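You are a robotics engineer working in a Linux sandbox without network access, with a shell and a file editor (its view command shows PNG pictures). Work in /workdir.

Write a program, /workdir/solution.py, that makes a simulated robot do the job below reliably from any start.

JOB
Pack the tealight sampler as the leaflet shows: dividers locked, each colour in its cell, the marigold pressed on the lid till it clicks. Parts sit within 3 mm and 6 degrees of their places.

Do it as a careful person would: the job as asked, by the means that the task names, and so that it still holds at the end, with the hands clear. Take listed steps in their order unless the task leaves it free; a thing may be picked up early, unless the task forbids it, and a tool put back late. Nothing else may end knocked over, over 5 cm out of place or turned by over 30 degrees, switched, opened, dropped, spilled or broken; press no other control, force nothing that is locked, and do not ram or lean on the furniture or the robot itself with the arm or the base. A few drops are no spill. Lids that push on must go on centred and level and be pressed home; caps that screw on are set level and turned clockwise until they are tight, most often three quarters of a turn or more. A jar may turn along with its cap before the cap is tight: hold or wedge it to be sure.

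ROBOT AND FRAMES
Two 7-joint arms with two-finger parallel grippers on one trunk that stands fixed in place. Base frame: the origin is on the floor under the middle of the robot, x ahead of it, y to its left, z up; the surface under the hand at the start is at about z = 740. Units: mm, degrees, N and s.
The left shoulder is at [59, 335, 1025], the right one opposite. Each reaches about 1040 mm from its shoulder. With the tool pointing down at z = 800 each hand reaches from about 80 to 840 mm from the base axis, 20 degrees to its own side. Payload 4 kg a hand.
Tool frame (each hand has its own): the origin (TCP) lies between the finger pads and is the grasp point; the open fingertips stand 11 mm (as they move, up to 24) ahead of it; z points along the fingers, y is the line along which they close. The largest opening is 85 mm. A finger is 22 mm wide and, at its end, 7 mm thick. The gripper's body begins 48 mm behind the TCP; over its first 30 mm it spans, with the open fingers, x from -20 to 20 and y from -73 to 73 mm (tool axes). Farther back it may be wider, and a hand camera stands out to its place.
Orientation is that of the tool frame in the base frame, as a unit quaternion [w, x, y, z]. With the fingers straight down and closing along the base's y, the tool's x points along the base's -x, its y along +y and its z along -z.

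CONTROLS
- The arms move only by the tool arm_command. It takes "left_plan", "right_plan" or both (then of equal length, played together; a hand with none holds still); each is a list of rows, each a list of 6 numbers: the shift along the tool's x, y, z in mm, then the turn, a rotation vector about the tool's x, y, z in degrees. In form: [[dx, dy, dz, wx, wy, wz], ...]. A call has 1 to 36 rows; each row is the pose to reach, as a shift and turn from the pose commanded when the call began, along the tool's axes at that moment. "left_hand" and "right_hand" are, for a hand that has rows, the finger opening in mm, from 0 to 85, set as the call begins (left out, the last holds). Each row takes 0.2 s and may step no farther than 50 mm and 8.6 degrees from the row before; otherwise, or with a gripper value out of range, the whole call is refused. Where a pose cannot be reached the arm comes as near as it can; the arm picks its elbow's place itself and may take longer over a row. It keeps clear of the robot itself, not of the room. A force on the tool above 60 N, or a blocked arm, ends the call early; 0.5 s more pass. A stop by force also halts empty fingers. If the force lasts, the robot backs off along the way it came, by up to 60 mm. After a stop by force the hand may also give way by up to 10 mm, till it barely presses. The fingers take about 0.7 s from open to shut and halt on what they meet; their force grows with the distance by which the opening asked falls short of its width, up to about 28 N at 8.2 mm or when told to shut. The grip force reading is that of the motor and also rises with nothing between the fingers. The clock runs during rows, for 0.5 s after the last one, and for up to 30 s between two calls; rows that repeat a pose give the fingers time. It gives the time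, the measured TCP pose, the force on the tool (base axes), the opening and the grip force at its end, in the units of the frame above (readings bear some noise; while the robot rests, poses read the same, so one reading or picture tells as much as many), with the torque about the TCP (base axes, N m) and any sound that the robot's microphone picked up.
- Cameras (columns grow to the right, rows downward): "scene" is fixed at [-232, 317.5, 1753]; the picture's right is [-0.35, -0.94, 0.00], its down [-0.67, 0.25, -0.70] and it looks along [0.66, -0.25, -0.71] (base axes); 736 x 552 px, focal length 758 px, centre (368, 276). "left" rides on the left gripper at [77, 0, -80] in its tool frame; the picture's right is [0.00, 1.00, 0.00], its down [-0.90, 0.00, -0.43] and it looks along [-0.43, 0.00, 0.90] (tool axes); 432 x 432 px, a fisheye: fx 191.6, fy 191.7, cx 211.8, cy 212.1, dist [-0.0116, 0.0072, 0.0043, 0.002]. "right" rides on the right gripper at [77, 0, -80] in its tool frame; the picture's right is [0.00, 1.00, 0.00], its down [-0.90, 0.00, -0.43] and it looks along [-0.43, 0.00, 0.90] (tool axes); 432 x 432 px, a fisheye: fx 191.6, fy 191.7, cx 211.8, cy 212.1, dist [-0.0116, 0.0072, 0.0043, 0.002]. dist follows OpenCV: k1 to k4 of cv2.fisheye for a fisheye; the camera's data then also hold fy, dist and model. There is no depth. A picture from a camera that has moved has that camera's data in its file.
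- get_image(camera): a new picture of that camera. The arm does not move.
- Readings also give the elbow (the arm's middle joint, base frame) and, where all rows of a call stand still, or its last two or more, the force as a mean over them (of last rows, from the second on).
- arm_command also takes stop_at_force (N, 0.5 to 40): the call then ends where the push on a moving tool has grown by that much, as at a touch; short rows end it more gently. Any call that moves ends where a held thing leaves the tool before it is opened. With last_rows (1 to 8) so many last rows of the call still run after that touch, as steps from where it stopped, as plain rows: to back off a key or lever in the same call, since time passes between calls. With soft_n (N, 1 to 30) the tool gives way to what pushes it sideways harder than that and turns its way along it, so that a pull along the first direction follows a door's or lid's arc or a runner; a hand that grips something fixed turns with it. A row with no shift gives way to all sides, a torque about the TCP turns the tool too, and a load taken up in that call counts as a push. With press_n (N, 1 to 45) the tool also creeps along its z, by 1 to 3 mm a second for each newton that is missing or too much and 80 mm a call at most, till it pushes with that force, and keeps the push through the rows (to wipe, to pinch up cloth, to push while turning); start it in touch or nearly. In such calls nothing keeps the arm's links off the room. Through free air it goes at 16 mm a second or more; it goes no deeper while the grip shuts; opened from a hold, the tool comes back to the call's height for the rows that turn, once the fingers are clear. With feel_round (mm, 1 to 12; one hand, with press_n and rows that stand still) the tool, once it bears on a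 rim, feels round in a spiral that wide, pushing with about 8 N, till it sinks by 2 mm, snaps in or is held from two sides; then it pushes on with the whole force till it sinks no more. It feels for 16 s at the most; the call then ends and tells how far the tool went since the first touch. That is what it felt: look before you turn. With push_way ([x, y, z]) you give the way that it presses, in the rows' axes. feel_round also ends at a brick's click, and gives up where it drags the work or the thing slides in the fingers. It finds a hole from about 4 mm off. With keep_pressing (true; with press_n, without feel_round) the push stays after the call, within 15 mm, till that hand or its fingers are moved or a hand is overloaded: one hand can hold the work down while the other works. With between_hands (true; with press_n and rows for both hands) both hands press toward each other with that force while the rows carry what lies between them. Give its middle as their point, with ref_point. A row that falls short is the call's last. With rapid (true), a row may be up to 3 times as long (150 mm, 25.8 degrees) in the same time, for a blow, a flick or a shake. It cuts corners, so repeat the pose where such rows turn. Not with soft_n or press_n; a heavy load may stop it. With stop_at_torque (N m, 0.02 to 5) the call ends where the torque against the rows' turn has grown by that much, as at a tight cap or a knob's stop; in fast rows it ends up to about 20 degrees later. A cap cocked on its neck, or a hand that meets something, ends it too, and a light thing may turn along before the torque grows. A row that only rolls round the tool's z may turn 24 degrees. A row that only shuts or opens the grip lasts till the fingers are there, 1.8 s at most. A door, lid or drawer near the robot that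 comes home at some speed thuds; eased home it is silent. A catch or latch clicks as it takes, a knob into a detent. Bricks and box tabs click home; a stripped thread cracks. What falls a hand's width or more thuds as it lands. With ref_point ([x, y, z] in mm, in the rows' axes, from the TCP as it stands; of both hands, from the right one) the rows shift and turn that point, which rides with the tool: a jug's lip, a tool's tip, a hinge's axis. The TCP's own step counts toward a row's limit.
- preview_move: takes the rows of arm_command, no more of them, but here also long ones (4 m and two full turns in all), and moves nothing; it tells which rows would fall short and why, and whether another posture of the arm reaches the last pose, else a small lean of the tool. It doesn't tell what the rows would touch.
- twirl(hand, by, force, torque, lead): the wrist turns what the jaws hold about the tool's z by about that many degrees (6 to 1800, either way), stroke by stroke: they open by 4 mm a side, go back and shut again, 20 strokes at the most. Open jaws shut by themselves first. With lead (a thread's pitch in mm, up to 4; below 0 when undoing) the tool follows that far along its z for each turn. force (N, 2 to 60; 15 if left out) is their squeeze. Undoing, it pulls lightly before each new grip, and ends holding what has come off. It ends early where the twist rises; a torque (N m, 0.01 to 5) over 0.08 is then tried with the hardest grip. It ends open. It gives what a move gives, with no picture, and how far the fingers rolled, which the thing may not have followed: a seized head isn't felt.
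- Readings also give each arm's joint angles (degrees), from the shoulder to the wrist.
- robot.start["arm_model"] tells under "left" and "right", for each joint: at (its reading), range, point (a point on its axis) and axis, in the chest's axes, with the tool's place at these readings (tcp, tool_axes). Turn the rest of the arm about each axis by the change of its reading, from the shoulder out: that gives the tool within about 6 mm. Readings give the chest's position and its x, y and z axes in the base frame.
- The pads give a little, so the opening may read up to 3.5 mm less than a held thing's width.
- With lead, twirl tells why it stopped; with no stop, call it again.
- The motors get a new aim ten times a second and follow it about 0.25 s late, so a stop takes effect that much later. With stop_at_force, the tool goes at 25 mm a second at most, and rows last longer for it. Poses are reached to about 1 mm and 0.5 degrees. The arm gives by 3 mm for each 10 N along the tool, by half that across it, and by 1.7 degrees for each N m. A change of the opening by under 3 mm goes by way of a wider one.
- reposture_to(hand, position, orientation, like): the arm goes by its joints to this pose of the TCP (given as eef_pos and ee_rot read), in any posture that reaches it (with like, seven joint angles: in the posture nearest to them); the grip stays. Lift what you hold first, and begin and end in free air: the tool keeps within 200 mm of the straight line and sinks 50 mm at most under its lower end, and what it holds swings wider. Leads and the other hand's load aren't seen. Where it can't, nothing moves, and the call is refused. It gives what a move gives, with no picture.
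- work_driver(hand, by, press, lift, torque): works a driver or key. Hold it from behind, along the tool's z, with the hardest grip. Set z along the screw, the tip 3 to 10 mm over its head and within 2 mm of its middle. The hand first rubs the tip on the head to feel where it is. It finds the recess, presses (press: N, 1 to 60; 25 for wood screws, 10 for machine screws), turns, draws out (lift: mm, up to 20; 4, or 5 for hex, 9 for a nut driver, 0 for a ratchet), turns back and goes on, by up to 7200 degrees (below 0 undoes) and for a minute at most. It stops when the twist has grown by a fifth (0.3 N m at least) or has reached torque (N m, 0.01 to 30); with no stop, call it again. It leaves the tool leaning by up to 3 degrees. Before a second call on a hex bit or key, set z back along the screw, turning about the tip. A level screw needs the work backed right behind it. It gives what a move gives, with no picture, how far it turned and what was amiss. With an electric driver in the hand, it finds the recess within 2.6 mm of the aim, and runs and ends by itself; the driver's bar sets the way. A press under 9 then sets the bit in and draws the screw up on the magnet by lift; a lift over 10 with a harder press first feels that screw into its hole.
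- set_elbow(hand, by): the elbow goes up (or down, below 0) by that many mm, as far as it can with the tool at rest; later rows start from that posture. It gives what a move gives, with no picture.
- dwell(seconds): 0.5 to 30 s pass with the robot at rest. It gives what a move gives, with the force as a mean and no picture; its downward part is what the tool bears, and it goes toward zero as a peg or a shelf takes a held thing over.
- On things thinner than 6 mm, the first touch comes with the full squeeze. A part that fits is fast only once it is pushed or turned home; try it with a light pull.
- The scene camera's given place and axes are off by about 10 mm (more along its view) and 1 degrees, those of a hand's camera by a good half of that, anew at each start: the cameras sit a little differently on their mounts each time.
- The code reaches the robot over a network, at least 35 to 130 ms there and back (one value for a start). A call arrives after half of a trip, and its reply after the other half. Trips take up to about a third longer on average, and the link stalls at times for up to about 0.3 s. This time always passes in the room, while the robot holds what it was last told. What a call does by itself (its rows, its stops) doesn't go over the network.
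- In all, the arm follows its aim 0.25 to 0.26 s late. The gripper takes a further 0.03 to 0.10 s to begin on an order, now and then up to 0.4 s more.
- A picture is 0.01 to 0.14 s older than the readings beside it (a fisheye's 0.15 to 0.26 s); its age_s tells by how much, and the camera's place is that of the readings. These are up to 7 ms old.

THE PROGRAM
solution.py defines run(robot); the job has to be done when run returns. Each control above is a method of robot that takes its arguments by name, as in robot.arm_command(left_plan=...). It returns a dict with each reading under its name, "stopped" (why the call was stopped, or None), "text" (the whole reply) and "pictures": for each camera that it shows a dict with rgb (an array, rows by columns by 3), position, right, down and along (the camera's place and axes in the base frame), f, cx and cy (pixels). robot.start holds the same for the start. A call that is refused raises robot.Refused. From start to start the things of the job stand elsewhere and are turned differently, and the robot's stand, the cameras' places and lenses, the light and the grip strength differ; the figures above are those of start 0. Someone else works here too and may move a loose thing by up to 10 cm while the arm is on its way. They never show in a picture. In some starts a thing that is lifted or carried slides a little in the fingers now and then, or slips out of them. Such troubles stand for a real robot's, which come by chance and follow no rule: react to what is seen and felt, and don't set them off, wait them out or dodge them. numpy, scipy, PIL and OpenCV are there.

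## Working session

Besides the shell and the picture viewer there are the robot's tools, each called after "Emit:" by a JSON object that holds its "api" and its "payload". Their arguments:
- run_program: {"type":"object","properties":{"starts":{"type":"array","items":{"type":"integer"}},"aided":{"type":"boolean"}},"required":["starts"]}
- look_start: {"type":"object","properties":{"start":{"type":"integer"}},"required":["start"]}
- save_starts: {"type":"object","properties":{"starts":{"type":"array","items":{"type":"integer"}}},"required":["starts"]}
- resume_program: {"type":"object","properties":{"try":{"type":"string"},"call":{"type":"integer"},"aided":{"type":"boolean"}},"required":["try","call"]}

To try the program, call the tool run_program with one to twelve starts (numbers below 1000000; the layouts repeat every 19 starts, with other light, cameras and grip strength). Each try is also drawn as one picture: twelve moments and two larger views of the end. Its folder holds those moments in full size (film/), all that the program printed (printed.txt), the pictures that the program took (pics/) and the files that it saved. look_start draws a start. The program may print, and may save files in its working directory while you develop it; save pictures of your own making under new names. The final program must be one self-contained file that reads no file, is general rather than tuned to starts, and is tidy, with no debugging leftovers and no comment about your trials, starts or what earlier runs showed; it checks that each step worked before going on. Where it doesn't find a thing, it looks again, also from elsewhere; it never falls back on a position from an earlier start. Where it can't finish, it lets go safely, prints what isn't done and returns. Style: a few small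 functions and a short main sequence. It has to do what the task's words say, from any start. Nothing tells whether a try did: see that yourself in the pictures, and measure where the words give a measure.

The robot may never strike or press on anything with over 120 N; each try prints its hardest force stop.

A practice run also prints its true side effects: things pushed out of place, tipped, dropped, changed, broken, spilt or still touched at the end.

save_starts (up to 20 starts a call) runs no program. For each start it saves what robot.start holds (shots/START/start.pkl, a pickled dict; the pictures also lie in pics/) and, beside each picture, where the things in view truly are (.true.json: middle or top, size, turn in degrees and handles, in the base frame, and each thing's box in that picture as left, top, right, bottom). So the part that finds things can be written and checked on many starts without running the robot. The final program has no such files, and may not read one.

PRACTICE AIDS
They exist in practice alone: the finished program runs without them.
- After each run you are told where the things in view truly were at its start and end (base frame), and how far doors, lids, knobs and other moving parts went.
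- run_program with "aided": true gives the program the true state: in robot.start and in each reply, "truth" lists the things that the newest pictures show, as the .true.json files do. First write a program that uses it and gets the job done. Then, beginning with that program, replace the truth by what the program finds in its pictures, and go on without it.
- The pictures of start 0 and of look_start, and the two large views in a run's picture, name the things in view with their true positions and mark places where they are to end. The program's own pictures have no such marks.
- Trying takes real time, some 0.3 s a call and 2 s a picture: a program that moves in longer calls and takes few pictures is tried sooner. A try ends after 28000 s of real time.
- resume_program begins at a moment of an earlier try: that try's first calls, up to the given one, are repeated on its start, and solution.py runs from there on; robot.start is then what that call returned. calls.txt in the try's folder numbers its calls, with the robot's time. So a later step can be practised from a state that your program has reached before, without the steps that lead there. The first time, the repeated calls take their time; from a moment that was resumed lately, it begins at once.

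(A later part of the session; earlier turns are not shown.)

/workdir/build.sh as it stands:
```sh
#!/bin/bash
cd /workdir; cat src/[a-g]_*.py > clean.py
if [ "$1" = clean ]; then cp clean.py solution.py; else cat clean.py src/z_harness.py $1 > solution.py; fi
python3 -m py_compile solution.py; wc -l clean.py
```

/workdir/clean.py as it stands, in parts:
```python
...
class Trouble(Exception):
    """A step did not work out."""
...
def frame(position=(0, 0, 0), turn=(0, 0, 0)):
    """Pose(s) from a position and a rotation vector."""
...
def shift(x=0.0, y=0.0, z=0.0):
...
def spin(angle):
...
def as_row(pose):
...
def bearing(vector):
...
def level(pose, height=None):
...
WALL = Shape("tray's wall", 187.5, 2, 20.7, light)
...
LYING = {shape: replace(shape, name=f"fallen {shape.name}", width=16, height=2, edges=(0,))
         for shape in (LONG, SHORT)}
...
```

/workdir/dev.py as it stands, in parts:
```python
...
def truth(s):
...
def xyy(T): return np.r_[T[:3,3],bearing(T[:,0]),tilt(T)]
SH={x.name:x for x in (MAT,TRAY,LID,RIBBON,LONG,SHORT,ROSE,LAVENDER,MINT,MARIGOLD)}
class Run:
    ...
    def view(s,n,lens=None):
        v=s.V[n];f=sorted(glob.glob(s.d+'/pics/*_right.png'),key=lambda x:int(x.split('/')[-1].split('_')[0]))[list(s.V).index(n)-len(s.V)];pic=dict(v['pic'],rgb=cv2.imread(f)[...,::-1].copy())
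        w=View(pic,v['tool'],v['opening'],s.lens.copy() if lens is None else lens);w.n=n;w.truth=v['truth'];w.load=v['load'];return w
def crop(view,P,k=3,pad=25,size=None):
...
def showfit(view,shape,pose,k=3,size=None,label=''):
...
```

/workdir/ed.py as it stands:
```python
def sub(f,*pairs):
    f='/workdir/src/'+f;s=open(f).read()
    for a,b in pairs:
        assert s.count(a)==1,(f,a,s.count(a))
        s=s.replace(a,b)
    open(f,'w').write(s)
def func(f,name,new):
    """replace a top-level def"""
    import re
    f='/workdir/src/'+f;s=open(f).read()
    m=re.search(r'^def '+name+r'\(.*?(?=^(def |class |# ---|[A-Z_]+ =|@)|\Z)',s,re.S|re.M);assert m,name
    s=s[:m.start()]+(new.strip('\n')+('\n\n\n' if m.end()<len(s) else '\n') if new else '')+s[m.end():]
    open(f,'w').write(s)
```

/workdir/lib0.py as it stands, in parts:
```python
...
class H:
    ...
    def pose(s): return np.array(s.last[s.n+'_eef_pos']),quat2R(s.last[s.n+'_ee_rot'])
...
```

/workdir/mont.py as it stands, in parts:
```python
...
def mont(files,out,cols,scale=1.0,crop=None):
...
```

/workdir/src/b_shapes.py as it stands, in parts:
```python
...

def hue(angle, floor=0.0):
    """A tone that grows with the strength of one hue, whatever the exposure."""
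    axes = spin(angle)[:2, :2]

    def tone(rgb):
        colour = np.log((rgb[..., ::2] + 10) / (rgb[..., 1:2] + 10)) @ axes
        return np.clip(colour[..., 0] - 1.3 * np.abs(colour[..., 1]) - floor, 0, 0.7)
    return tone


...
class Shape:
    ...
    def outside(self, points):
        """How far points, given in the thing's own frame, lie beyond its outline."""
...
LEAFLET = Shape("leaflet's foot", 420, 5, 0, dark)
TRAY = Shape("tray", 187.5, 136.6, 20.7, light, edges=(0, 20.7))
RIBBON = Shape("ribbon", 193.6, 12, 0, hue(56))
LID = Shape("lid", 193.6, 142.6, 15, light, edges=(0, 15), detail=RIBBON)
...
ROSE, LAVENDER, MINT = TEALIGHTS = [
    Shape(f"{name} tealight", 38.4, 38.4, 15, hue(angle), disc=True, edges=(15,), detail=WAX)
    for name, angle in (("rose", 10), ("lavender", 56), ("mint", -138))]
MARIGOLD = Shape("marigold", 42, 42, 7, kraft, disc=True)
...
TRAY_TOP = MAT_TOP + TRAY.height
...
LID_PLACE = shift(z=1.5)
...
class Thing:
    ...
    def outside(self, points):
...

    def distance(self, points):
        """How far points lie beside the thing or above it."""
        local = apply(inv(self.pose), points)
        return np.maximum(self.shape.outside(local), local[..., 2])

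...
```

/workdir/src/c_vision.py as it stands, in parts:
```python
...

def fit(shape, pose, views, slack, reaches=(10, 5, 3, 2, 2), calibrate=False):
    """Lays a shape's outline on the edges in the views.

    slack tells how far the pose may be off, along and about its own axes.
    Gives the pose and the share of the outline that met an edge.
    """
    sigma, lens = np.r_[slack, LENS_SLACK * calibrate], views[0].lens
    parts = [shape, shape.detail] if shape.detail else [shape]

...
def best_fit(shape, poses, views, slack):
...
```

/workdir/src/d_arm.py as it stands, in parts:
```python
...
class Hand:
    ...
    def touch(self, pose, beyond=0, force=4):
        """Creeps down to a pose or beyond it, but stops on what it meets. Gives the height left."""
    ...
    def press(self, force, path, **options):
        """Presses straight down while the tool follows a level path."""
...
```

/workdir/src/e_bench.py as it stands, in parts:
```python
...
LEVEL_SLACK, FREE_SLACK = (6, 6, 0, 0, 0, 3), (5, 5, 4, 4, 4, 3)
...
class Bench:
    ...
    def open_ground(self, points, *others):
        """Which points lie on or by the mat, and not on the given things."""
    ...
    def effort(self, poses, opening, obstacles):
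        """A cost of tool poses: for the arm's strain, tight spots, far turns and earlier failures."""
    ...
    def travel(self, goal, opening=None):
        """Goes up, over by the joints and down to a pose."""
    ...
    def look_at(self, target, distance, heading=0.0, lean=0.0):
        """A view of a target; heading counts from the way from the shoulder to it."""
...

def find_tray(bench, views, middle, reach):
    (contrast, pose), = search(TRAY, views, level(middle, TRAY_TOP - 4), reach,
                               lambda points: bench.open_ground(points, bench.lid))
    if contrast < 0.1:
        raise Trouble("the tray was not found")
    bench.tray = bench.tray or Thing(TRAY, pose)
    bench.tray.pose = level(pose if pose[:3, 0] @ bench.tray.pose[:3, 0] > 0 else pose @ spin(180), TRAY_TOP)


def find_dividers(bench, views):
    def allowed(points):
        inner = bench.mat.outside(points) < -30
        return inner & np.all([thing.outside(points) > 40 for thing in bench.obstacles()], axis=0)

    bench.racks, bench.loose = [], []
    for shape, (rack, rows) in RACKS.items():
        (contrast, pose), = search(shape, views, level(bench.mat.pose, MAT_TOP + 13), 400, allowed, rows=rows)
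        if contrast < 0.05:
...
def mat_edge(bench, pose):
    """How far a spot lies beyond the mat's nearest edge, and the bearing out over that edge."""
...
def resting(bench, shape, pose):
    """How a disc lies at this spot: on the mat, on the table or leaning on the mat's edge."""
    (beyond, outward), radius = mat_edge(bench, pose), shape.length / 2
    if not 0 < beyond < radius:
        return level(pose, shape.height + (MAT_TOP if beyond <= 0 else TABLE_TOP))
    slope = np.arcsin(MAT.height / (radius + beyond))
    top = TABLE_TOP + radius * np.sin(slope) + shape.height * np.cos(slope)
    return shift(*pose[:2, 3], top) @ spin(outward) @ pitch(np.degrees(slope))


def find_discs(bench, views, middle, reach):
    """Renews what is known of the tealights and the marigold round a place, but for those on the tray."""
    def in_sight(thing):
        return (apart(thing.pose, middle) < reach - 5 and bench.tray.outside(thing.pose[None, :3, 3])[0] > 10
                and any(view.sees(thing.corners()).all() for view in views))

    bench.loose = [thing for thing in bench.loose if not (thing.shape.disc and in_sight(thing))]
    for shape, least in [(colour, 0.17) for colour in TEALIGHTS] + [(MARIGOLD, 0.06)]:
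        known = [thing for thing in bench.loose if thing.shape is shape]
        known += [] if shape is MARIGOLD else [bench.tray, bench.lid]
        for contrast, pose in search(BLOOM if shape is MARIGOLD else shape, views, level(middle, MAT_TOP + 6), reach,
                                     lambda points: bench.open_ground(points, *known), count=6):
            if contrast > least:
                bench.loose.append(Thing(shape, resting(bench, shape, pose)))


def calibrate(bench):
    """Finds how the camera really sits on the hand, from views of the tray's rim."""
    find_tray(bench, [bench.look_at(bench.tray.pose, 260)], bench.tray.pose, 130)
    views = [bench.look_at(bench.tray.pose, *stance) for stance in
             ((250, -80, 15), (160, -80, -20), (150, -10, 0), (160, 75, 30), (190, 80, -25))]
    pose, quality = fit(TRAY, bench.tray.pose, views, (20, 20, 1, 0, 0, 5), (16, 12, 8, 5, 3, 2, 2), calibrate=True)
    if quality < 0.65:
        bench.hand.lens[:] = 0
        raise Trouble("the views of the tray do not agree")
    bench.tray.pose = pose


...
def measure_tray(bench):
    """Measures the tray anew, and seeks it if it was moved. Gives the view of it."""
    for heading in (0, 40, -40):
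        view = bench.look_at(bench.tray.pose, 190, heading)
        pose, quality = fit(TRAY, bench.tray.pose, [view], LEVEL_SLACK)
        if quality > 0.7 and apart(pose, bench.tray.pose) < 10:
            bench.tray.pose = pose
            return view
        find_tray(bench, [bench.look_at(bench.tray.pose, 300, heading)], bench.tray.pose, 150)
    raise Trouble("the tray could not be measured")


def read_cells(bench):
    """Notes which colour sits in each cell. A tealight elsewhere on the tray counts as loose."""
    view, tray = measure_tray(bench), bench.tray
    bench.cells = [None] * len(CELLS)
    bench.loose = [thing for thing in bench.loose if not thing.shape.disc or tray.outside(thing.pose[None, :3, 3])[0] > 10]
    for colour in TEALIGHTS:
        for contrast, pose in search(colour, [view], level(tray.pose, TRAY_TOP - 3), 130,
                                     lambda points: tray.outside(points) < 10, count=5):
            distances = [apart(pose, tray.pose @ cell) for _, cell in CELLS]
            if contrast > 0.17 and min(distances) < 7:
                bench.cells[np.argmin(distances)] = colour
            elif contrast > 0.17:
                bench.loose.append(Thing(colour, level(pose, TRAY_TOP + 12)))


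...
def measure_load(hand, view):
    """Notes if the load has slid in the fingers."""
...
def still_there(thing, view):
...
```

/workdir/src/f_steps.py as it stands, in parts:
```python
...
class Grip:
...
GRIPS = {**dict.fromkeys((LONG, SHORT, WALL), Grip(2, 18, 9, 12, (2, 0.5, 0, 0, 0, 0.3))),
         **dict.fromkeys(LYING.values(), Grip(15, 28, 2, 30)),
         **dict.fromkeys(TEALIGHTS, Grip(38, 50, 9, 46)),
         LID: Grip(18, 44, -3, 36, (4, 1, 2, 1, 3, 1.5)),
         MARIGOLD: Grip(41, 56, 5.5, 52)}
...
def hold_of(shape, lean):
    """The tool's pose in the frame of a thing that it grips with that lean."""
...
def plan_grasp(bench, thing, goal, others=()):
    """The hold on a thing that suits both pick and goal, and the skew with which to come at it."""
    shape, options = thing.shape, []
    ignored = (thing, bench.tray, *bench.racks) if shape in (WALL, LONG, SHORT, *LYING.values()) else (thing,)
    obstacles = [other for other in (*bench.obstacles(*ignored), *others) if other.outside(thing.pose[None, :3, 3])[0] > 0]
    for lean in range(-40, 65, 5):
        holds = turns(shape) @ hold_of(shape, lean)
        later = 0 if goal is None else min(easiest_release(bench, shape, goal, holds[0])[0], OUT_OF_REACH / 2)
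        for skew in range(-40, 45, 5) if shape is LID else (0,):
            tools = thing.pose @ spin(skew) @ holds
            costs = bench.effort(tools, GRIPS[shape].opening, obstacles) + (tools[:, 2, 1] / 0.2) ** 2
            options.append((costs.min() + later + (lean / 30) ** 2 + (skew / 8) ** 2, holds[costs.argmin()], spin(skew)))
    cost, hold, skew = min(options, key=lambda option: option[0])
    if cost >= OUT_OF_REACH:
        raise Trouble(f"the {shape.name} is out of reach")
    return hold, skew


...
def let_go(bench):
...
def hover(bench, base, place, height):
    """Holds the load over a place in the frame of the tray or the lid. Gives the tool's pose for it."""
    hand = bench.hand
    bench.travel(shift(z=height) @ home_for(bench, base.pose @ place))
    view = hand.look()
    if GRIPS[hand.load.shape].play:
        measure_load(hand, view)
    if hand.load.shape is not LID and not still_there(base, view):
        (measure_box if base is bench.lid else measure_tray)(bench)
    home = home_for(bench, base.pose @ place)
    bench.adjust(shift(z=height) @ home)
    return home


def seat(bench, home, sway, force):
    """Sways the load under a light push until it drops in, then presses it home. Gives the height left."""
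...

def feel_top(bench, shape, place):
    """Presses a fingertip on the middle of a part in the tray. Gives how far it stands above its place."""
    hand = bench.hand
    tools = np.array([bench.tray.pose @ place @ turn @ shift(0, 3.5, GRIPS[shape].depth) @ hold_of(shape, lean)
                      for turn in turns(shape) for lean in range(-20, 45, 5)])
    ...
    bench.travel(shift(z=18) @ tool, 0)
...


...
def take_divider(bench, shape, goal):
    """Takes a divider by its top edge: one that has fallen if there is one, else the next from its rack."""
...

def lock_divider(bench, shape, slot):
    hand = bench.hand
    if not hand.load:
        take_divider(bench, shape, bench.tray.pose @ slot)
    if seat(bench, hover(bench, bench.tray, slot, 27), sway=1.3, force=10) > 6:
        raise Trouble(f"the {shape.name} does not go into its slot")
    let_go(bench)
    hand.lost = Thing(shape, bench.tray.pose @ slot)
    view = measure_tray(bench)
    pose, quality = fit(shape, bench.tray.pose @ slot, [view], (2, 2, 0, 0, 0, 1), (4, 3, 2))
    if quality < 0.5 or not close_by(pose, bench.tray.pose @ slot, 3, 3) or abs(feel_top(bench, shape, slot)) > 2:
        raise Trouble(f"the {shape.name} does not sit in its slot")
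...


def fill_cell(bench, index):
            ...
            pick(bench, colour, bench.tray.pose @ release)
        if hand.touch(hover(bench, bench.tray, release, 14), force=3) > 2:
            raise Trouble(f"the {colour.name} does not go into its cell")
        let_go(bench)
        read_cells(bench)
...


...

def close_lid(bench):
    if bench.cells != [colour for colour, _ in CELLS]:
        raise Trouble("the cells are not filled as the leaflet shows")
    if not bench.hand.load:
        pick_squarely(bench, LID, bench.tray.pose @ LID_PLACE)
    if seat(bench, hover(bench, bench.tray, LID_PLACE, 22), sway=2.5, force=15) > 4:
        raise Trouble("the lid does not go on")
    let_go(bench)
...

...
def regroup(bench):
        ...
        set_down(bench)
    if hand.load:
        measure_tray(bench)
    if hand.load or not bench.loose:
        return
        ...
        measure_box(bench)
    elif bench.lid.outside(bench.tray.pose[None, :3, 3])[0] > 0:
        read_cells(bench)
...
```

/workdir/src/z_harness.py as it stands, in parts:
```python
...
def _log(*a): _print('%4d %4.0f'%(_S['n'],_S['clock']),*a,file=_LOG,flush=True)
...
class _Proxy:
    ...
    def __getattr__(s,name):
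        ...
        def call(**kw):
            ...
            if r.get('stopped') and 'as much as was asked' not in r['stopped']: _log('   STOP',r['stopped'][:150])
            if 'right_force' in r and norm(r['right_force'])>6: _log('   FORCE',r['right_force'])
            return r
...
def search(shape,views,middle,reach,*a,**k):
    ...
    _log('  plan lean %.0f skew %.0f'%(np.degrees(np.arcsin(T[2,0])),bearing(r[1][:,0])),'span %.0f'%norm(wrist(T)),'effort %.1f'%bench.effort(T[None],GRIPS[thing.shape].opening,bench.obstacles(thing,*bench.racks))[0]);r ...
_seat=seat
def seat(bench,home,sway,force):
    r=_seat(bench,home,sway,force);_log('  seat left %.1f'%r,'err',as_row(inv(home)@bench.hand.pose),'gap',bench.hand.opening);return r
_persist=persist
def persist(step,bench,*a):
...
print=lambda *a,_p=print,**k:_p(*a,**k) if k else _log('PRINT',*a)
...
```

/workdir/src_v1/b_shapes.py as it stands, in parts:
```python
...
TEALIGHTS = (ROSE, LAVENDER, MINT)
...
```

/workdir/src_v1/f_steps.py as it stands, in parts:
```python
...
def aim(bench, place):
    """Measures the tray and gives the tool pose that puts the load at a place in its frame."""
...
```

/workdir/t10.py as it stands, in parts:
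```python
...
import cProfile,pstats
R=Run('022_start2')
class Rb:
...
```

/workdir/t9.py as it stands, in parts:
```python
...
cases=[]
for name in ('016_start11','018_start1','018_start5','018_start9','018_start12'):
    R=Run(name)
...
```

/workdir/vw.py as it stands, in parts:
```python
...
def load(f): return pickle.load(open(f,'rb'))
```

```bash
cd /workdir && python3 - <<'E'
from ed import *
func('e_bench.py','find_tray','''
def find_tray(bench, views, middle, reach):
    (contrast, pose), = search(TRAY, views, level(middle, TRAY_TOP - 4), reach,
                               lambda points: bench.open_ground(points, bench.lid))
    if contrast < 0.1:
        raise Trouble("the tray was not found")
    bench.tray = bench.tray or Thing(TRAY, pose)
    bench.tray.pose = level(pose if pose[:3, 0] @ bench.tray.pose[:3, 0] > 0 else pose @ spin(180), TRAY_TOP)


def seek_tray(bench, heading=0):
    """Finds the tray round the place where it was last seen."""
    tray, views = bench.tray, [bench.look_at(bench.tray.pose, 270, heading)]
    find_tray(bench, views, tray.pose, 150)
    starts = [tray.pose @ shift(x, y) for x in (0, -14, 14) for y in (0, -14, 14)]
    tray.pose = level(best_fit(TRAY, starts, views, (8, 8, 5, 0, 0, 3))[0], TRAY_TOP)
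''')
sub('e_bench.py',("    find_tray(bench, [bench.look_at(bench.tray.pose, 260)], bench.tray.pose, 130)\n","    seek_tray(bench)\n"),
("        find_tray(bench, [bench.look_at(bench.tray.pose, 300, heading)], bench.tray.pose, 150)\n","        seek_tray(bench, heading)\n"),
('''    """How a disc lies at this spot: on the mat, on the table or leaning on the mat's edge."""
    (beyond, outward), radius = mat_edge(bench, pose), shape.length / 2
''','''    """How a disc lies at this spot: on the lid, the mat or the table, or leaning on the mat's edge."""
    (beyond, outward), radius = mat_edge(bench, pose), shape.length / 2
    if bench.lid.beside(pose) < 0:
        return level(pose, bench.lid.pose[2, 3] + shape.height)
'''),
("        known += [] if shape is MARIGOLD else [bench.tray, bench.lid]\n","""        known += [bench.tray] * (shape is not MARIGOLD)
        known += [Thing(replace(RIBBON, length=210, width=30), bench.lid.pose)] * (shape is LAVENDER)
"""),
("bench.tray.outside(thing.pose[None, :3, 3])[0] > 10\n                and","(thing.shape is MARIGOLD or bench.tray.beside(thing.pose) > 10)\n                and"),
("tray.outside(thing.pose[None, :3, 3])[0] > 10]","tray.beside(thing.pose) > 10]"),
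("if not thing.shape.disc or tray.beside","if thing.shape not in TEALIGHTS or tray.beside"))
sub('b_shapes.py',('''    def distance(self, points):''','''    def beside(self, pose):
        return self.outside(pose[None, :3, 3])[0]

    def distance(self, points):'''))
sub('f_steps.py',("other.outside(thing.pose[None, :3, 3])[0] > 0","other.beside(thing.pose) > 0"),("bench.lid.outside(bench.tray.pose[None, :3, 3])[0] > 0","bench.lid.beside(bench.tray.pose) > 0"),
("Grip(38, 50, 9, 46)","Grip(38, 50, 9, 46, (3, 0.5, 0, 0, 0, 0))"),
("""    if GRIPS[hand.load.shape].play:
        measure_load(hand, view)
    if hand.load.shape is not LID and not still_there(base, view):
""","""    if hand.load.shape is LID:
        measure_load(hand, view)
    elif not still_there(base, view):
"""),
("""    if hand.load:
        measure_tray(bench)
""","""    if hand.load:
        measure_load(hand, measure_tray(bench))
"""),
("""    if seat(bench, hover(bench, bench.tray, LID_PLACE, 22), sway=2.5, force=15) > 4:
        raise""","""    home = hover(bench, bench.tray, LID_PLACE, 22)
    if sway(hand, home, 2.5, (3.2, 2.5)) > 11 or abs(sway(hand, home, 15, (1, 1), beats=12)) > 4:
        raise"""),
("""def close_lid(bench):
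""","""def close_lid(bench):
    hand = bench.hand
"""),("    if not bench.hand.load:\n        pick_squarely","    if not hand.load:\n        pick_squarely"),
("""        if hand.touch(hover(bench, bench.tray, release, 14), force=3) > 2:
            raise Trouble(f"the {colour.name} does not go into its cell")
""","""        home = hover(bench, bench.tray, release, 14)
        if hand.touch(home, force=3) > 1.5 and sway(hand, home, 2, (3.5, 3)) > 1:
            raise Trouble(f"the {colour.name} does not go into its cell")
"""))
func('f_steps.py','seat','''
def sway(hand, home, force, reach, beats=28):
    """Presses down while swaying lengthwise and across, so that a part finds its way in. Gives the height left."""
    beat = np.arange(beats)[:, None]
    waves = np.interp(beat, (0, 3, beats - 6, beats - 1), (0, 1, 1, 0)) * np.sin(np.pi * beat / (6, 2.5, 3.7))
    spot = shift(*hand.aim[:3, 3]) @ spin(bearing(home[:, 1]) + 90)
    hand.press(force, spot @ frame(waves * (*reach, 0), waves * (0, 0, 1)) @ inv(spot) @ hand.aim)
    return hand.pose[2, 3] - home[2, 3]
''')
func('f_steps.py','feel_top','''
def push_home(bench, shape, slot):
    """Pushes on a divider's middle with a fingertip until its top is felt at the right height."""
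    hand = bench.hand
    for _ in range(4):
        measure_tray(bench)
        tools = np.array([bench.tray.pose @ slot @ turn @ shift(0, 3.5, GRIPS[shape].depth) @ hold_of(shape, lean)
                          for turn in turns(shape) for lean in range(-20, 45, 5)])
        tool = tools[np.argmin(bench.effort(tools, 0, []) + 4 * (1 + tools[:, 2, 2]))]
        bench.travel(shift(z=20) @ tool, 0)
        height = hand.touch(tool, 4, force=6)
        if abs(height) < 2:
            return
        if not 0 < height < 12:
            break
        sway(hand, tool, 5, (1.5, 1.2), beats=16)
    raise Trouble(f"the {shape.name} does not sit in its slot")
''')
func('f_steps.py','lock_divider','''
def lock_divider(bench, shape, slot):
    hand = bench.hand
    if not hand.load:
        take_divider(bench, shape, bench.tray.pose @ slot)
    if sway(hand, hover(bench, bench.tray, slot, 27), 2.5, (3.2, 1.3)) > 11:
        raise Trouble(f"the {shape.name} does not go into its slot")
    let_go(bench)
    hand.lost = Thing(shape, bench.tray.pose @ slot)
    push_home(bench, shape, slot)
''')
s=open('src/z_harness.py').read()
a=s.index("_seat=seat");b=s.index("_persist=")
s=s[:a]+'''_sway=sway
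def sway(hand,home,force,*a,**k):
    r=_sway(hand,home,force,*a,**k);_log('  sway',force,'left %.1f'%r,'err',as_row(inv(home)@hand.pose),'gap',hand.opening);return r
'''+s[b:]
s=s.replace("norm(r['right_force'])>6","norm(r['right_force'])>8")
open('src/z_harness.py','w').write(s)
E
./build.sh; python3 - <<'E'
from dev import *
for s,n in ((13,12),(10,34),(10,12)):
    R=Run(f'023_start{s}');v=R.view(n,np.zeros(7))
    (c,pose),=search(TRAY,[v],shift(*v.truth[0]['centre'][:2],TRAY_TOP-4),150);pose=level(pose,TRAY_TOP)
    T,q=best_fit(TRAY,[pose @ shift(x, y) for x in (0, -14, 14) for y in (0, -14, 14)],[v],(8,8,5,0,0,3))
    print(xyy(pose),xyy(T),q,v.truth[0])
E
```

```text
1254 clean.py
[ 460.64 -503.7   768.7     3.      0.  ] [ 472.87 -497.42  750.27    3.23    0.  ] 0.9551643780665936 {'name': 'sampler tray', 'centre': [479.0, -499.0, 758.0], 'size': [188.0, 137.0, 21.0], 'yaw': 4.0, 'tilt': 0, 'foot_top_z': [748.0, 769.0]}
[535.22 -53.29 768.7   93.     0.  ] [545.15 -57.79 754.4   91.21   0.  ] 0.9547312815553328 {'name': 'sampler tray', 'centre': [557.0, -52.0, 758.0], 'size': [188.0, 137.0, 21.0], 'yaw': -89.0, 'tilt': 0, 'foot_top_z': [748.0, 769.0]}
[495.88   2.13 768.7   90.     0.  ] [496.     0.35 770.23  89.96   0.  ] 1.0 {'name': 'sampler tray', 'centre': [504.0, 0.0, 758.0], 'size': [188.0, 137.0, 21.0], 'yaw': -90.0, 'tilt': 0, 'foot_top_z': [748.0, 769.0]}
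```

```bash
cd /workdir && python3 - <<'E'
from dev import *
ims=[]
for s,n in ((13,12),(10,34)):
    R=Run(f'023_start{s}');v=R.view(n,np.zeros(7))
    (c,pose),=search(TRAY,[v],shift(*v.truth[0]['centre'][:2],TRAY_TOP-4),150);pose=level(pose,TRAY_TOP)
    for x in (0,-14,14):
        for y in (0,-14,14):
            T,q=fit(TRAY,pose@shift(x,y),[v],(8,8,5,0,0,3));print(s,x,y,xyy(T),'%.2f'%q)
    T,q=best_fit(TRAY,[pose @ shift(x, y) for x in (0, -14, 14) for y in (0, -14, 14)],[v],(8,8,5,0,0,3))
    ims.append(showfit(v,TRAY,T,k=3,size=(230,230)))
mont(ims,'m.png',2)
E
```

```text
13 0 0 [ 465.88 -502.91  769.07    3.38    0.  ] 0.70
13 0 -14 [ 465.9  -502.91  769.06    3.38    0.  ] 0.70
13 0 14 [ 465.87 -502.89  769.08    3.37    0.  ] 0.69
13 -14 0 [ 461.77 -503.17  769.04    3.34    0.  ] 0.67
13 -14 -14 [ 461.83 -503.17  769.05    3.35    0.  ] 0.67
13 -14 14 [ 461.83 -503.16  769.06    3.33    0.  ] 0.67
13 14 0 [ 478.05 -502.21  767.23    3.33    0.  ] 0.74
13 14 -14 [ 473.39 -506.8   751.24    3.2     0.  ] 0.89
13 14 14 [ 472.87 -497.42  750.27    3.23    0.  ] 0.96
10 0 0 [540.63 -51.76 769.99  91.28   0.  ] 0.67
10 0 -14 [548.46 -51.61 770.11  91.22   0.  ] 0.79
10 0 14 [532.15 -51.91 770.02  91.09   0.  ] 0.66
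10 -14 0 [545.15 -57.79 754.4   91.21   0.  ] 0.95
10 -14 -14 [545.16 -57.78 754.45  91.22   0.  ] 0.95
10 -14 14 [540.59 -57.82 754.14  91.03   0.  ] 0.70
10 14 0 [540.62 -51.74 769.96  91.27   0.  ] 0.67
10 14 -14 [548.45 -51.59 770.07  91.21   0.  ] 0.79
10 14 14 [533.47 -51.9  769.92  90.95   0.  ] 0.66
```

View /workdir/m.png

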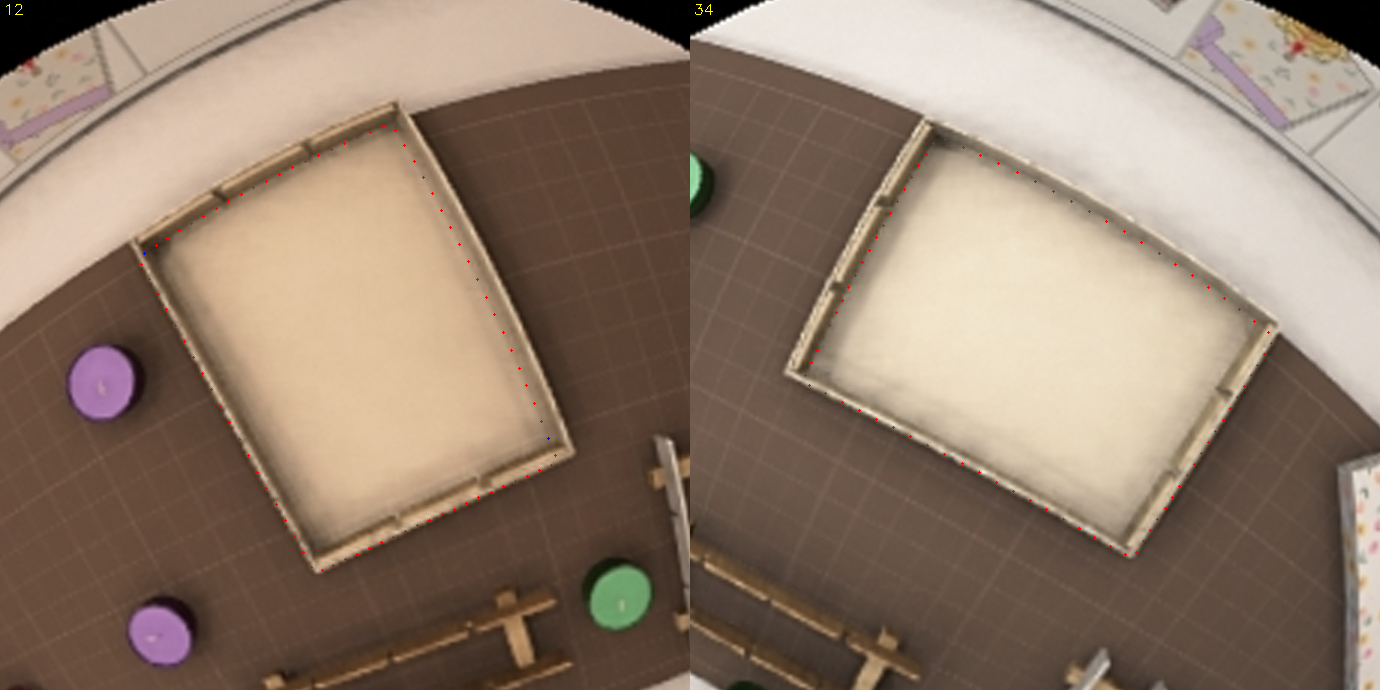

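```bash
cd /workdir && cat > t11.py <<'E'
from dev import *
tones={'light':light,'yellow':lambda c:(c[...,1]-c[...,2])/100,'y2':lambda c:((c[...,0]+c[...,1])/2-c[...,2])/100,'y3':lambda c:(c[...,1]-0.85*c[...,2])/100}
for run in ['023_start10','023_start13','023_start14','023_start6','023_start3','022_start2','022_start3','018_start9','018_start12','018_start5']:
    R=Run(run);cal=[f for f in R.fits if f['who']=='calibrate'][-1]
    for name,tone in tones.items():
        S=replace(TRAY,tone=tone);lens=np.zeros(7)
        vs=[R.view(n,lens) for n in cal['views']];t=[t for t in vs[0].truth if 'tray' in t['name']][0]
        v=R.view(cal['views'][0]-2,lens);(c,pose),=search(S,[v],shift(*t['centre'][:2],TRAY_TOP-4),150)
        e0=pose[:2,3]-t['centre'][:2]
        T,q=fit(S,level(pose,TRAY_TOP),vs,(20,20,1,0,0,5),(16,12,8,5,3,2,2),calibrate=True)
        E=[];Q=[]
        for f in R.fits:
            if f['who']=='measure_tray':
                v=R.view(f['views'][0],lens);t2=[t for t in v.truth if 'tray' in t['name']][0]
                T2,q2=fit(S,f['pose'],[v],LEVEL_SLACK);E.append(T2[:2,3]-t2['centre'][:2]);Q.append(q2)
        E=np.array(E or [[0,0]])
        print(run,'%-6s'%name,'c%.2f'%c,e0.round(),'q%.2f'%q,T[:3,3]-t['centre']-(0,0,10.7),lens.round(1),len(Q),'minq %.2f'%min(Q or [0]),'mean',E.mean(0).round(1),'sd',E.std(0).round(1))
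E
python3 t11.py
```

```text
023_start10 light  c0.27 [-22.  -1.] q0.55 [-12.98  -0.58   0.69] [ 6.  -7.5 -6.7 -0.3 -0.  -0.8  1.6] 0 minq 0.00 mean [0. 0.] sd [0. 0.]
023_start10 yellow c0.12 [-8.  2.] q0.97 [-0.33 -0.66 -0.21] [ 5.6 -6.7 -2.8 -0.2 -0.1 -0.2  0.2] 0 minq 0.00 mean [0. 0.] sd [0. 0.]
023_start10 y2     c0.13 [-8.  2.] q0.95 [-0.22 -0.74 -0.46] [ 5.5 -6.5 -2.8 -0.1 -0.1 -0.2  0.2] 0 minq 0.00 mean [0. 0.] sd [0. 0.]
023_start10 y3     c0.20 [-8. -1.] q0.88 [-0.31 -0.51  0.27] [ 5.9 -6.2 -4.5 -0.  -0.2 -0.2  1.1] 0 minq 0.00 mean [0. 0.] sd [0. 0.]
023_start13 light  c0.27 [-22.  -5.] q0.61 [-15.38  -0.19  -2.41] [-3.9 -0.5 -2.1 -0.2  0.8 -1.7  1.7] 0 minq 0.00 mean [0. 0.] sd [0. 0.]
023_start13 yellow c0.14 [-1. -5.] q0.91 [-0.39  0.6  -0.22] [-3.1  0.9 -0.3 -0.2  0.1 -0.4 -0.3] 0 minq 0.00 mean [0. 0.] sd [0. 0.]
023_start13 y2     c0.17 [-1. -1.] q0.90 [-0.4   0.61 -0.36] [-3.1  1.  -0.4 -0.2  0.1 -0.4 -0.2] 0 minq 0.00 mean [0. 0.] sd [0. 0.]
023_start13 y3     c0.21 [-22.  -5.] q0.62 [-16.38  -0.5   -1.05] [-4.5  1.3 -2.4  0.1  0.8 -0.9  1.5] 0 minq 0.00 mean [0. 0.] sd [0. 0.]Traceback (most recent call last):
  File "/workdir/t11.py", line 15, in <module>
    T2,q2=fit(S,f['pose'],[v],LEVEL_SLACK);E.append(T2[:2,3]-t2['centre'][:2]);Q.append(q2)
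          ~~~^^^^^^^^^^^^^^^^^^^^^^^^^^^^^
  File "/workdir/src/c_vision.py", line 94, in fit
    matches = [(view, *view.edges(part, *state(scaled), reach)) for view in views for part in parts]
                       ~~~~~~~~~~^^^^^^^^^^^^^^^^^^^^^^^^^^^^^
  File "/workdir/src/c_vision.py", line 57, in edges
    keep = self.sees(apply(pose, layers[0])) & (facing | (not shape.near_side))
           ~~~~~~~~~^^^^^^^^^^^^^^^^^^^^^^^^
  File "/workdir/src/c_vision.py", line 41, in sees
    eye, ray = apply(inv(self.load.pose), eye[None])[0], ray @ self.load.pose[:3, :3]
                         ^^^^^^^^^^^^^^
AttributeError: 'tuple' object has no attribute 'pose'
```

```bash
cd /workdir && python3 - <<'E'
s=open('dev.py').read()
s=s.replace("w.load=v['load'];return w","w.load=v['load'] and Thing(SH[v['load'][0]],v['load'][1]);return w").replace("MINT,MARIGOLD)}","MINT,MARIGOLD,WALL,*LYING.values())}")
open('dev.py','w').write(s)
E
sed -i "s/,'y3':lambda c:(c\[...,1\]-0.85\*c\[...,2\])\/100//; s/'023_start10','023_start13',//" t11.py; python3 t11.py
```

```text
023_start14 light  c0.35 [-8.  2.] q0.96 [-0.39  0.2   0.5 ] [-4.2 -5.5 -8.8  0.   0.6 -0.2  1.1] 7 minq 1.00 mean [-0.4  0.3] sd [0.3 0.1]
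023_start14 yellow c0.14 [-8.  2.] q0.98 [-0.31  0.04 -0.66] [-4.2 -6.5 -7.2 -0.2  0.6 -0.2  0.5] 7 minq 0.95 mean [-0.3  0.2] sd [0.3 0.2]
023_start14 y2     c0.17 [-8.  2.] q0.97 [-0.32 -0.03 -0.76] [-4.  -6.4 -7.3 -0.2  0.6 -0.2  0.5] 7 minq 0.95 mean [-0.3  0.1] sd [0.3 0.2]
023_start6 light  c0.46 [6. 2.] q0.99 [ 0.06 -0.1   0.42] [ 2.2  4.5 -1.  -0.1  0.3 -0.6  0.7] 8 minq 1.00 mean [-0.  -0.4] sd [0.4 0.3]
023_start6 yellow c0.17 [ 29. 132.] q0.14 [ 24.9  134.17   0.17] [-2.2 -0.9  3.  -2.6  0.9  0.4  0.4] 8 minq 0.48 mean [-4.8 -1.4] sd [0.4 0.3]
023_start6 y2     c0.19 [ 29. 135.] q0.22 [ 27.16 160.27  -3.47] [ 2.4  8.5 -2.7 -0.  -0.1  0.8 -1.9] 8 minq 0.35 mean [1.1 0.4] sd [0.9 0.7]
023_start3 light  c0.38 [ 6. -1.] q1.00 [0.13 0.04 0.43] [ 1.4  5.5 -7.3 -0.4 -0.1 -0.5  0.9] 8 minq 1.00 mean [-0.1  0.2] sd [0.2 0.2]
023_start3 yellow c0.14 [ 6. -1.] q0.98 [ 0.29  0.05 -0.01] [ 1.3  5.1 -5.8 -0.5 -0.2 -0.5  0.2] 8 minq 0.97 mean [0.2 0.1] sd [0.3 0.2]
023_start3 y2     c0.15 [ 6. -1.] q0.97 [ 0.03 -0.08 -0.23] [ 1.4  4.9 -6.1 -0.6 -0.1 -0.6  0.1] 8 minq 0.95 mean [-0.2 -0.1] sd [0.4 0.2]
022_start2 light  c0.40 [ 2. -1.] q0.98 [0.1  0.1  0.29] [-1.5 -0.2  1.9  0.   0.2 -0.5  1. ] 19 minq 1.00 mean [-0.1  0.5] sd [0.3 0.3]
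022_start2 yellow c0.15 [ 2. -1.] q0.98 [ 0.23 -0.05 -0.22] [-1.4 -0.6  3.1 -0.1  0.2 -0.4  0.5] 19 minq 0.96 mean [0.1 0.3] sd [0.3 0.3]
022_start2 y2     c0.15 [ 2. -1.] q0.95 [ 0.26 -0.12 -0.43] [-1.4 -0.6  3.3 -0.1  0.2 -0.4  0.4] 19 minq 0.87 mean [0.1 0.2] sd [0.3 0.3]
022_start3 light  c0.39 [ 6. -1.] q1.00 [0.26 0.03 0.3 ] [ 1.7  5.1 -7.2 -0.5 -0.3 -0.5  0.9] 16 minq 0.72 mean [-1.3 -0.1] sd [4.5 0.6]
022_start3 yellow c0.14 [ 6. -1.] q0.98 [ 0.3  -0.05 -0.17] [ 1.9  4.8 -5.8 -0.6 -0.3 -0.5  0.2] 16 minq 0.60 mean [-1.  -0.3] sd [4.5 0.6]
022_start3 y2     c0.15 [ 6. -1.] q0.98 [ 0.16 -0.13 -0.39] [ 2.1  4.6 -6.  -0.6 -0.3 -0.6  0.2] 16 minq 0.61 mean [-1.3 -0.4] sd [4.4 0.6]
018_start9 light  c0.43 [19. -1.] q0.98 [ 0.17 -0.14  0.21] [-4.5  4.3 12.9 -0.6  0.2 -0.2  0.8] 33 minq 0.97 mean [ 0.4 -0.4] sd [0.4 0.3]
018_start9 yellow c0.14 [-124.    2.] q0.17 [-144.72   22.28    0.07] [-1.6 10.1  9.4 -0.   0.3 -1.2  0.3] 33 minq 0.35 mean [ 0.9 -1.3] sd [1.5 1.5]
018_start9 y2     c0.13 [-124.    2.] q0.19 [-144.25   20.39   -0.15] [-2.  10.7  8.   0.1  0.5 -1.3  0.5] 33 minq 0.33 mean [ 0.4 -2.7] sd [1.4 2.1]
018_start12 light  c0.32 [-5. -8.] q0.99 [0.3  0.05 0.33] [-5.3  6.1 -9.4  0.  -0.6 -0.1  0.7] 39 minq 0.99 mean [0.2 0.3] sd [0.4 0.3]
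018_start12 yellow c0.11 [6. 2.] q0.90 [ 0.26 -0.09 -0.51] [-5.6  6.4 -7.4  0.1 -0.6 -0.1 -0.3] 39 minq 0.57 mean [0.6 0. ] sd [0.6 0.3]
018_start12 y2     c0.11 [6. 2.] q0.87 [-0.26 -0.19 -1.17] [-6.2  6.8 -7.6  0.2 -0.3 -0.2 -0.2] 39 minq 0.54 mean [ 0.1 -0. ] sd [0.9 0.4]
018_start5 light  c0.39 [2. 2.] q0.95 [0.28 0.09 0.46] [ 0.2  3.8 -0.6  0.1  0.1  0.4  0.6] 30 minq 0.99 mean [-0.   0.2] sd [0.3 0.2]
018_start5 yellow c0.15 [6. 2.] q0.94 [0.47 0.   0.29] [ 0.4  3.2  0.2 -0.1  0.1  0.3  0.1] 30 minq 0.89 mean [0.4 0.1] sd [0.4 0.2]
018_start5 y2     c0.16 [6. 2.] q0.91 [-0.35 -0.17 -0.85] [-1.5  3.6 -0.5  0.   0.7  0.   0.6] 30 minq 0.78 mean [0.5 0.5] sd [0.4 0.4]
```

```bash
cd /workdir && python3 - <<'E'
s=open('t11.py').read()
import re
s=re.sub(r"tones=.*","tones={str(k):(lambda c,k=k:np.clip((c[...,1]-k*c[...,2])/80,0,None)) for k in (0.85,0.93,1.0)}",s)
s=s.replace("for run in [","for run in ['023_start10','023_start13',").replace(",'022_start3'","")
open('t11.py','w').write(s)
E
python3 t11.py
```

```text
023_start10 0.85   c0.25 [-8. -1.] q0.91 [-0.31 -0.52  0.3 ] [ 5.9 -6.2 -4.7 -0.  -0.2 -0.2  1.1] 0 minq 0.00 mean [0. 0.] sd [0. 0.]
023_start10 0.93   c0.20 [-8.  2.] q0.97 [-0.31 -0.55  0.23] [ 5.8 -6.3 -4.6 -0.  -0.1 -0.2  1.1] 0 minq 0.00 mean [0. 0.] sd [0. 0.]
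023_start10 1.0    c0.16 [-8.  2.] q0.97 [-0.33 -0.66 -0.22] [ 5.6 -6.7 -2.8 -0.2 -0.1 -0.2  0.2] 0 minq 0.00 mean [0. 0.] sd [0. 0.]
023_start13 0.85   c0.26 [-22.  -5.] q0.62 [-16.36  -0.48  -1.05] [-4.6  1.2 -2.4  0.1  0.8 -0.9  1.4] 0 minq 0.00 mean [0. 0.] sd [0. 0.]
023_start13 0.93   c0.21 [-1. -5.] q0.86 [-1.28  0.57 -0.59] [-3.8  2.5  0.9  0.2  0.3 -0.3 -0.9] 0 minq 0.00 mean [0. 0.] sd [0. 0.]
023_start13 1.0    c0.17 [-1. -5.] q0.93 [-0.38  0.6  -0.18] [-3.1  0.9 -0.4 -0.2  0.1 -0.4 -0.2] 0 minq 0.00 mean [0. 0.] sd [0. 0.]
023_start14 0.85   c0.33 [-8.  2.] q0.97 [-0.37  0.18  0.28] [-4.2 -5.7 -8.5 -0.   0.6 -0.2  1. ] 7 minq 1.00 mean [-0.4  0.3] sd [0.3 0.1]
023_start14 0.93   c0.25 [-8.  2.] q0.98 [-0.35  0.16  0.09] [-4.2 -5.9 -8.1 -0.1  0.6 -0.2  0.8] 7 minq 1.00 mean [-0.3  0.3] sd [0.3 0.1]
023_start14 1.0    c0.18 [-8.  2.] q0.98 [-0.31  0.05 -0.65] [-4.2 -6.5 -7.2 -0.2  0.6 -0.2  0.6] 7 minq 0.96 mean [-0.3  0.2] sd [0.3 0.2]
023_start6 0.85   c0.39 [6. 2.] q0.99 [ 0.08 -0.11  0.36] [ 2.1  4.4 -0.8 -0.1  0.3 -0.6  0.7] 8 minq 1.00 mean [-0.  -0.4] sd [0.3 0.3]
023_start6 0.93   c0.27 [6. 2.] q0.99 [ 0.11 -0.11  0.32] [ 2.1  4.4 -0.7 -0.1  0.3 -0.6  0.6] 8 minq 1.00 mean [ 0.  -0.4] sd [0.3 0.3]
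023_start6 1.0    c0.17 [6. 2.] q0.98 [ 0.26 -0.16 -0.01] [ 2.1  4.1  0.2 -0.2  0.3 -0.5  0.3] 8 minq 0.94 mean [ 0.2 -0.5] sd [0.3 0.3]
023_start3 0.85   c0.34 [ 6. -1.] q1.00 [0.16 0.05 0.37] [ 1.3  5.4 -6.9 -0.4 -0.1 -0.5  0.7] 8 minq 1.00 mean [-0.   0.2] sd [0.2 0.2]
023_start3 0.93   c0.25 [ 6. -1.] q1.00 [0.19 0.05 0.3 ] [ 1.3  5.4 -6.7 -0.4 -0.1 -0.5  0.6] 8 minq 1.00 mean [0.  0.2] sd [0.2 0.2]
023_start3 1.0    c0.17 [ 6. -1.] q0.98 [ 0.3   0.04 -0.01] [ 1.3  5.1 -5.9 -0.5 -0.2 -0.5  0.2] 8 minq 0.97 mean [0.2 0.1] sd [0.3 0.2]
022_start2 0.85   c0.36 [ 2. -1.] q0.98 [0.12 0.06 0.23] [-1.5 -0.2  2.1  0.   0.2 -0.4  0.9] 19 minq 1.00 mean [-0.   0.5] sd [0.3 0.3]
022_start2 0.93   c0.27 [ 2. -1.] q0.98 [0.14 0.05 0.17] [-1.5 -0.3  2.3  0.   0.2 -0.5  0.8] 19 minq 1.00 mean [-0.   0.5] sd [0.3 0.3]
022_start2 1.0    c0.19 [ 2. -1.] q0.98 [ 0.23 -0.05 -0.23] [-1.4 -0.6  3.1 -0.1  0.2 -0.4  0.5] 19 minq 0.97 mean [0.1 0.3] sd [0.3 0.3]
018_start9 0.85   c0.35 [16. -1.] q0.98 [ 0.19 -0.12  0.16] [-4.4  4.3 13.  -0.6  0.2 -0.2  0.7] 33 minq 0.97 mean [ 0.4 -0.4] sd [0.4 0.3]
018_start9 0.93   c0.25 [16. -1.] q0.95 [ 0.23 -0.1   0.14] [-4.4  4.2 13.3 -0.7  0.2 -0.2  0.6] 33 minq 0.94 mean [ 0.4 -0.4] sd [0.4 0.3]
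018_start9 1.0    c0.16 [12. -1.] q0.80 [ 0.33 -0.13  0.33] [-4.3  5.3 14.4 -0.5  0.2 -0.2 -0.1] 33 minq 0.88 mean [ 0.4 -0.6] sd [0.5 0.5]
018_start12 0.85   c0.25 [-1. -8.] q0.99 [0.34 0.03 0.27] [-5.3  6.1 -9.1  0.  -0.6 -0.1  0.6] 39 minq 0.99 mean [0.2 0.2] sd [0.4 0.3]
018_start12 0.93   c0.18 [-1. -8.] q0.99 [0.36 0.03 0.22] [-5.3  6.1 -9.   0.  -0.6 -0.1  0.6] 39 minq 0.97 mean [0.3 0.2] sd [0.4 0.3]
018_start12 1.0    c0.12 [ 6. -8.] q0.95 [ 0.26 -0.09 -0.51] [-5.6  6.3 -7.5  0.1 -0.6 -0.1 -0.3] 39 minq 0.69 mean [0.6 0.1] sd [0.6 0.3]
018_start5 0.85   c0.35 [2. 2.] q0.96 [0.32 0.08 0.48] [ 0.3  3.8 -0.5  0.   0.1  0.4  0.5] 30 minq 0.98 mean [0.  0.2] sd [0.3 0.2]
018_start5 0.93   c0.26 [2. 2.] q0.96 [0.34 0.07 0.47] [ 0.3  3.7 -0.4  0.   0.1  0.4  0.5] 30 minq 0.98 mean [0.1 0.2] sd [0.3 0.2]
018_start5 1.0    c0.19 [6. 2.] q0.93 [0.47 0.01 0.29] [ 0.4  3.2  0.2 -0.1  0.1  0.3  0.1] 30 minq 0.93 mean [0.4 0.1] sd [0.4 0.2]
```

```bash
cd /workdir && python3 - <<'E'
from ed import *
func('e_bench.py','seek_tray','')
sub('e_bench.py',("    seek_tray(bench)\n","    find_tray(bench, [bench.look_at(bench.tray.pose, 260)], bench.tray.pose, 150)\n"),
("        seek_tray(bench, heading)\n","        find_tray(bench, [bench.look_at(bench.tray.pose, 280, heading)], bench.tray.pose, 150)\n"),
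('''    if contrast < 0.1:
        raise Trouble("the tray''','''    if contrast < 0.07:
        raise Trouble("the tray'''))
sub('b_shapes.py',('20.7, light, edges','20.7, cream, edges'),('''def hue(''','''def cream(rgb):
    return np.maximum(rgb[..., 1] - 0.95 * rgb[..., 2], 0) / 80


def hue('''))
E
./build.sh
```

```text
1250 clean.py
```

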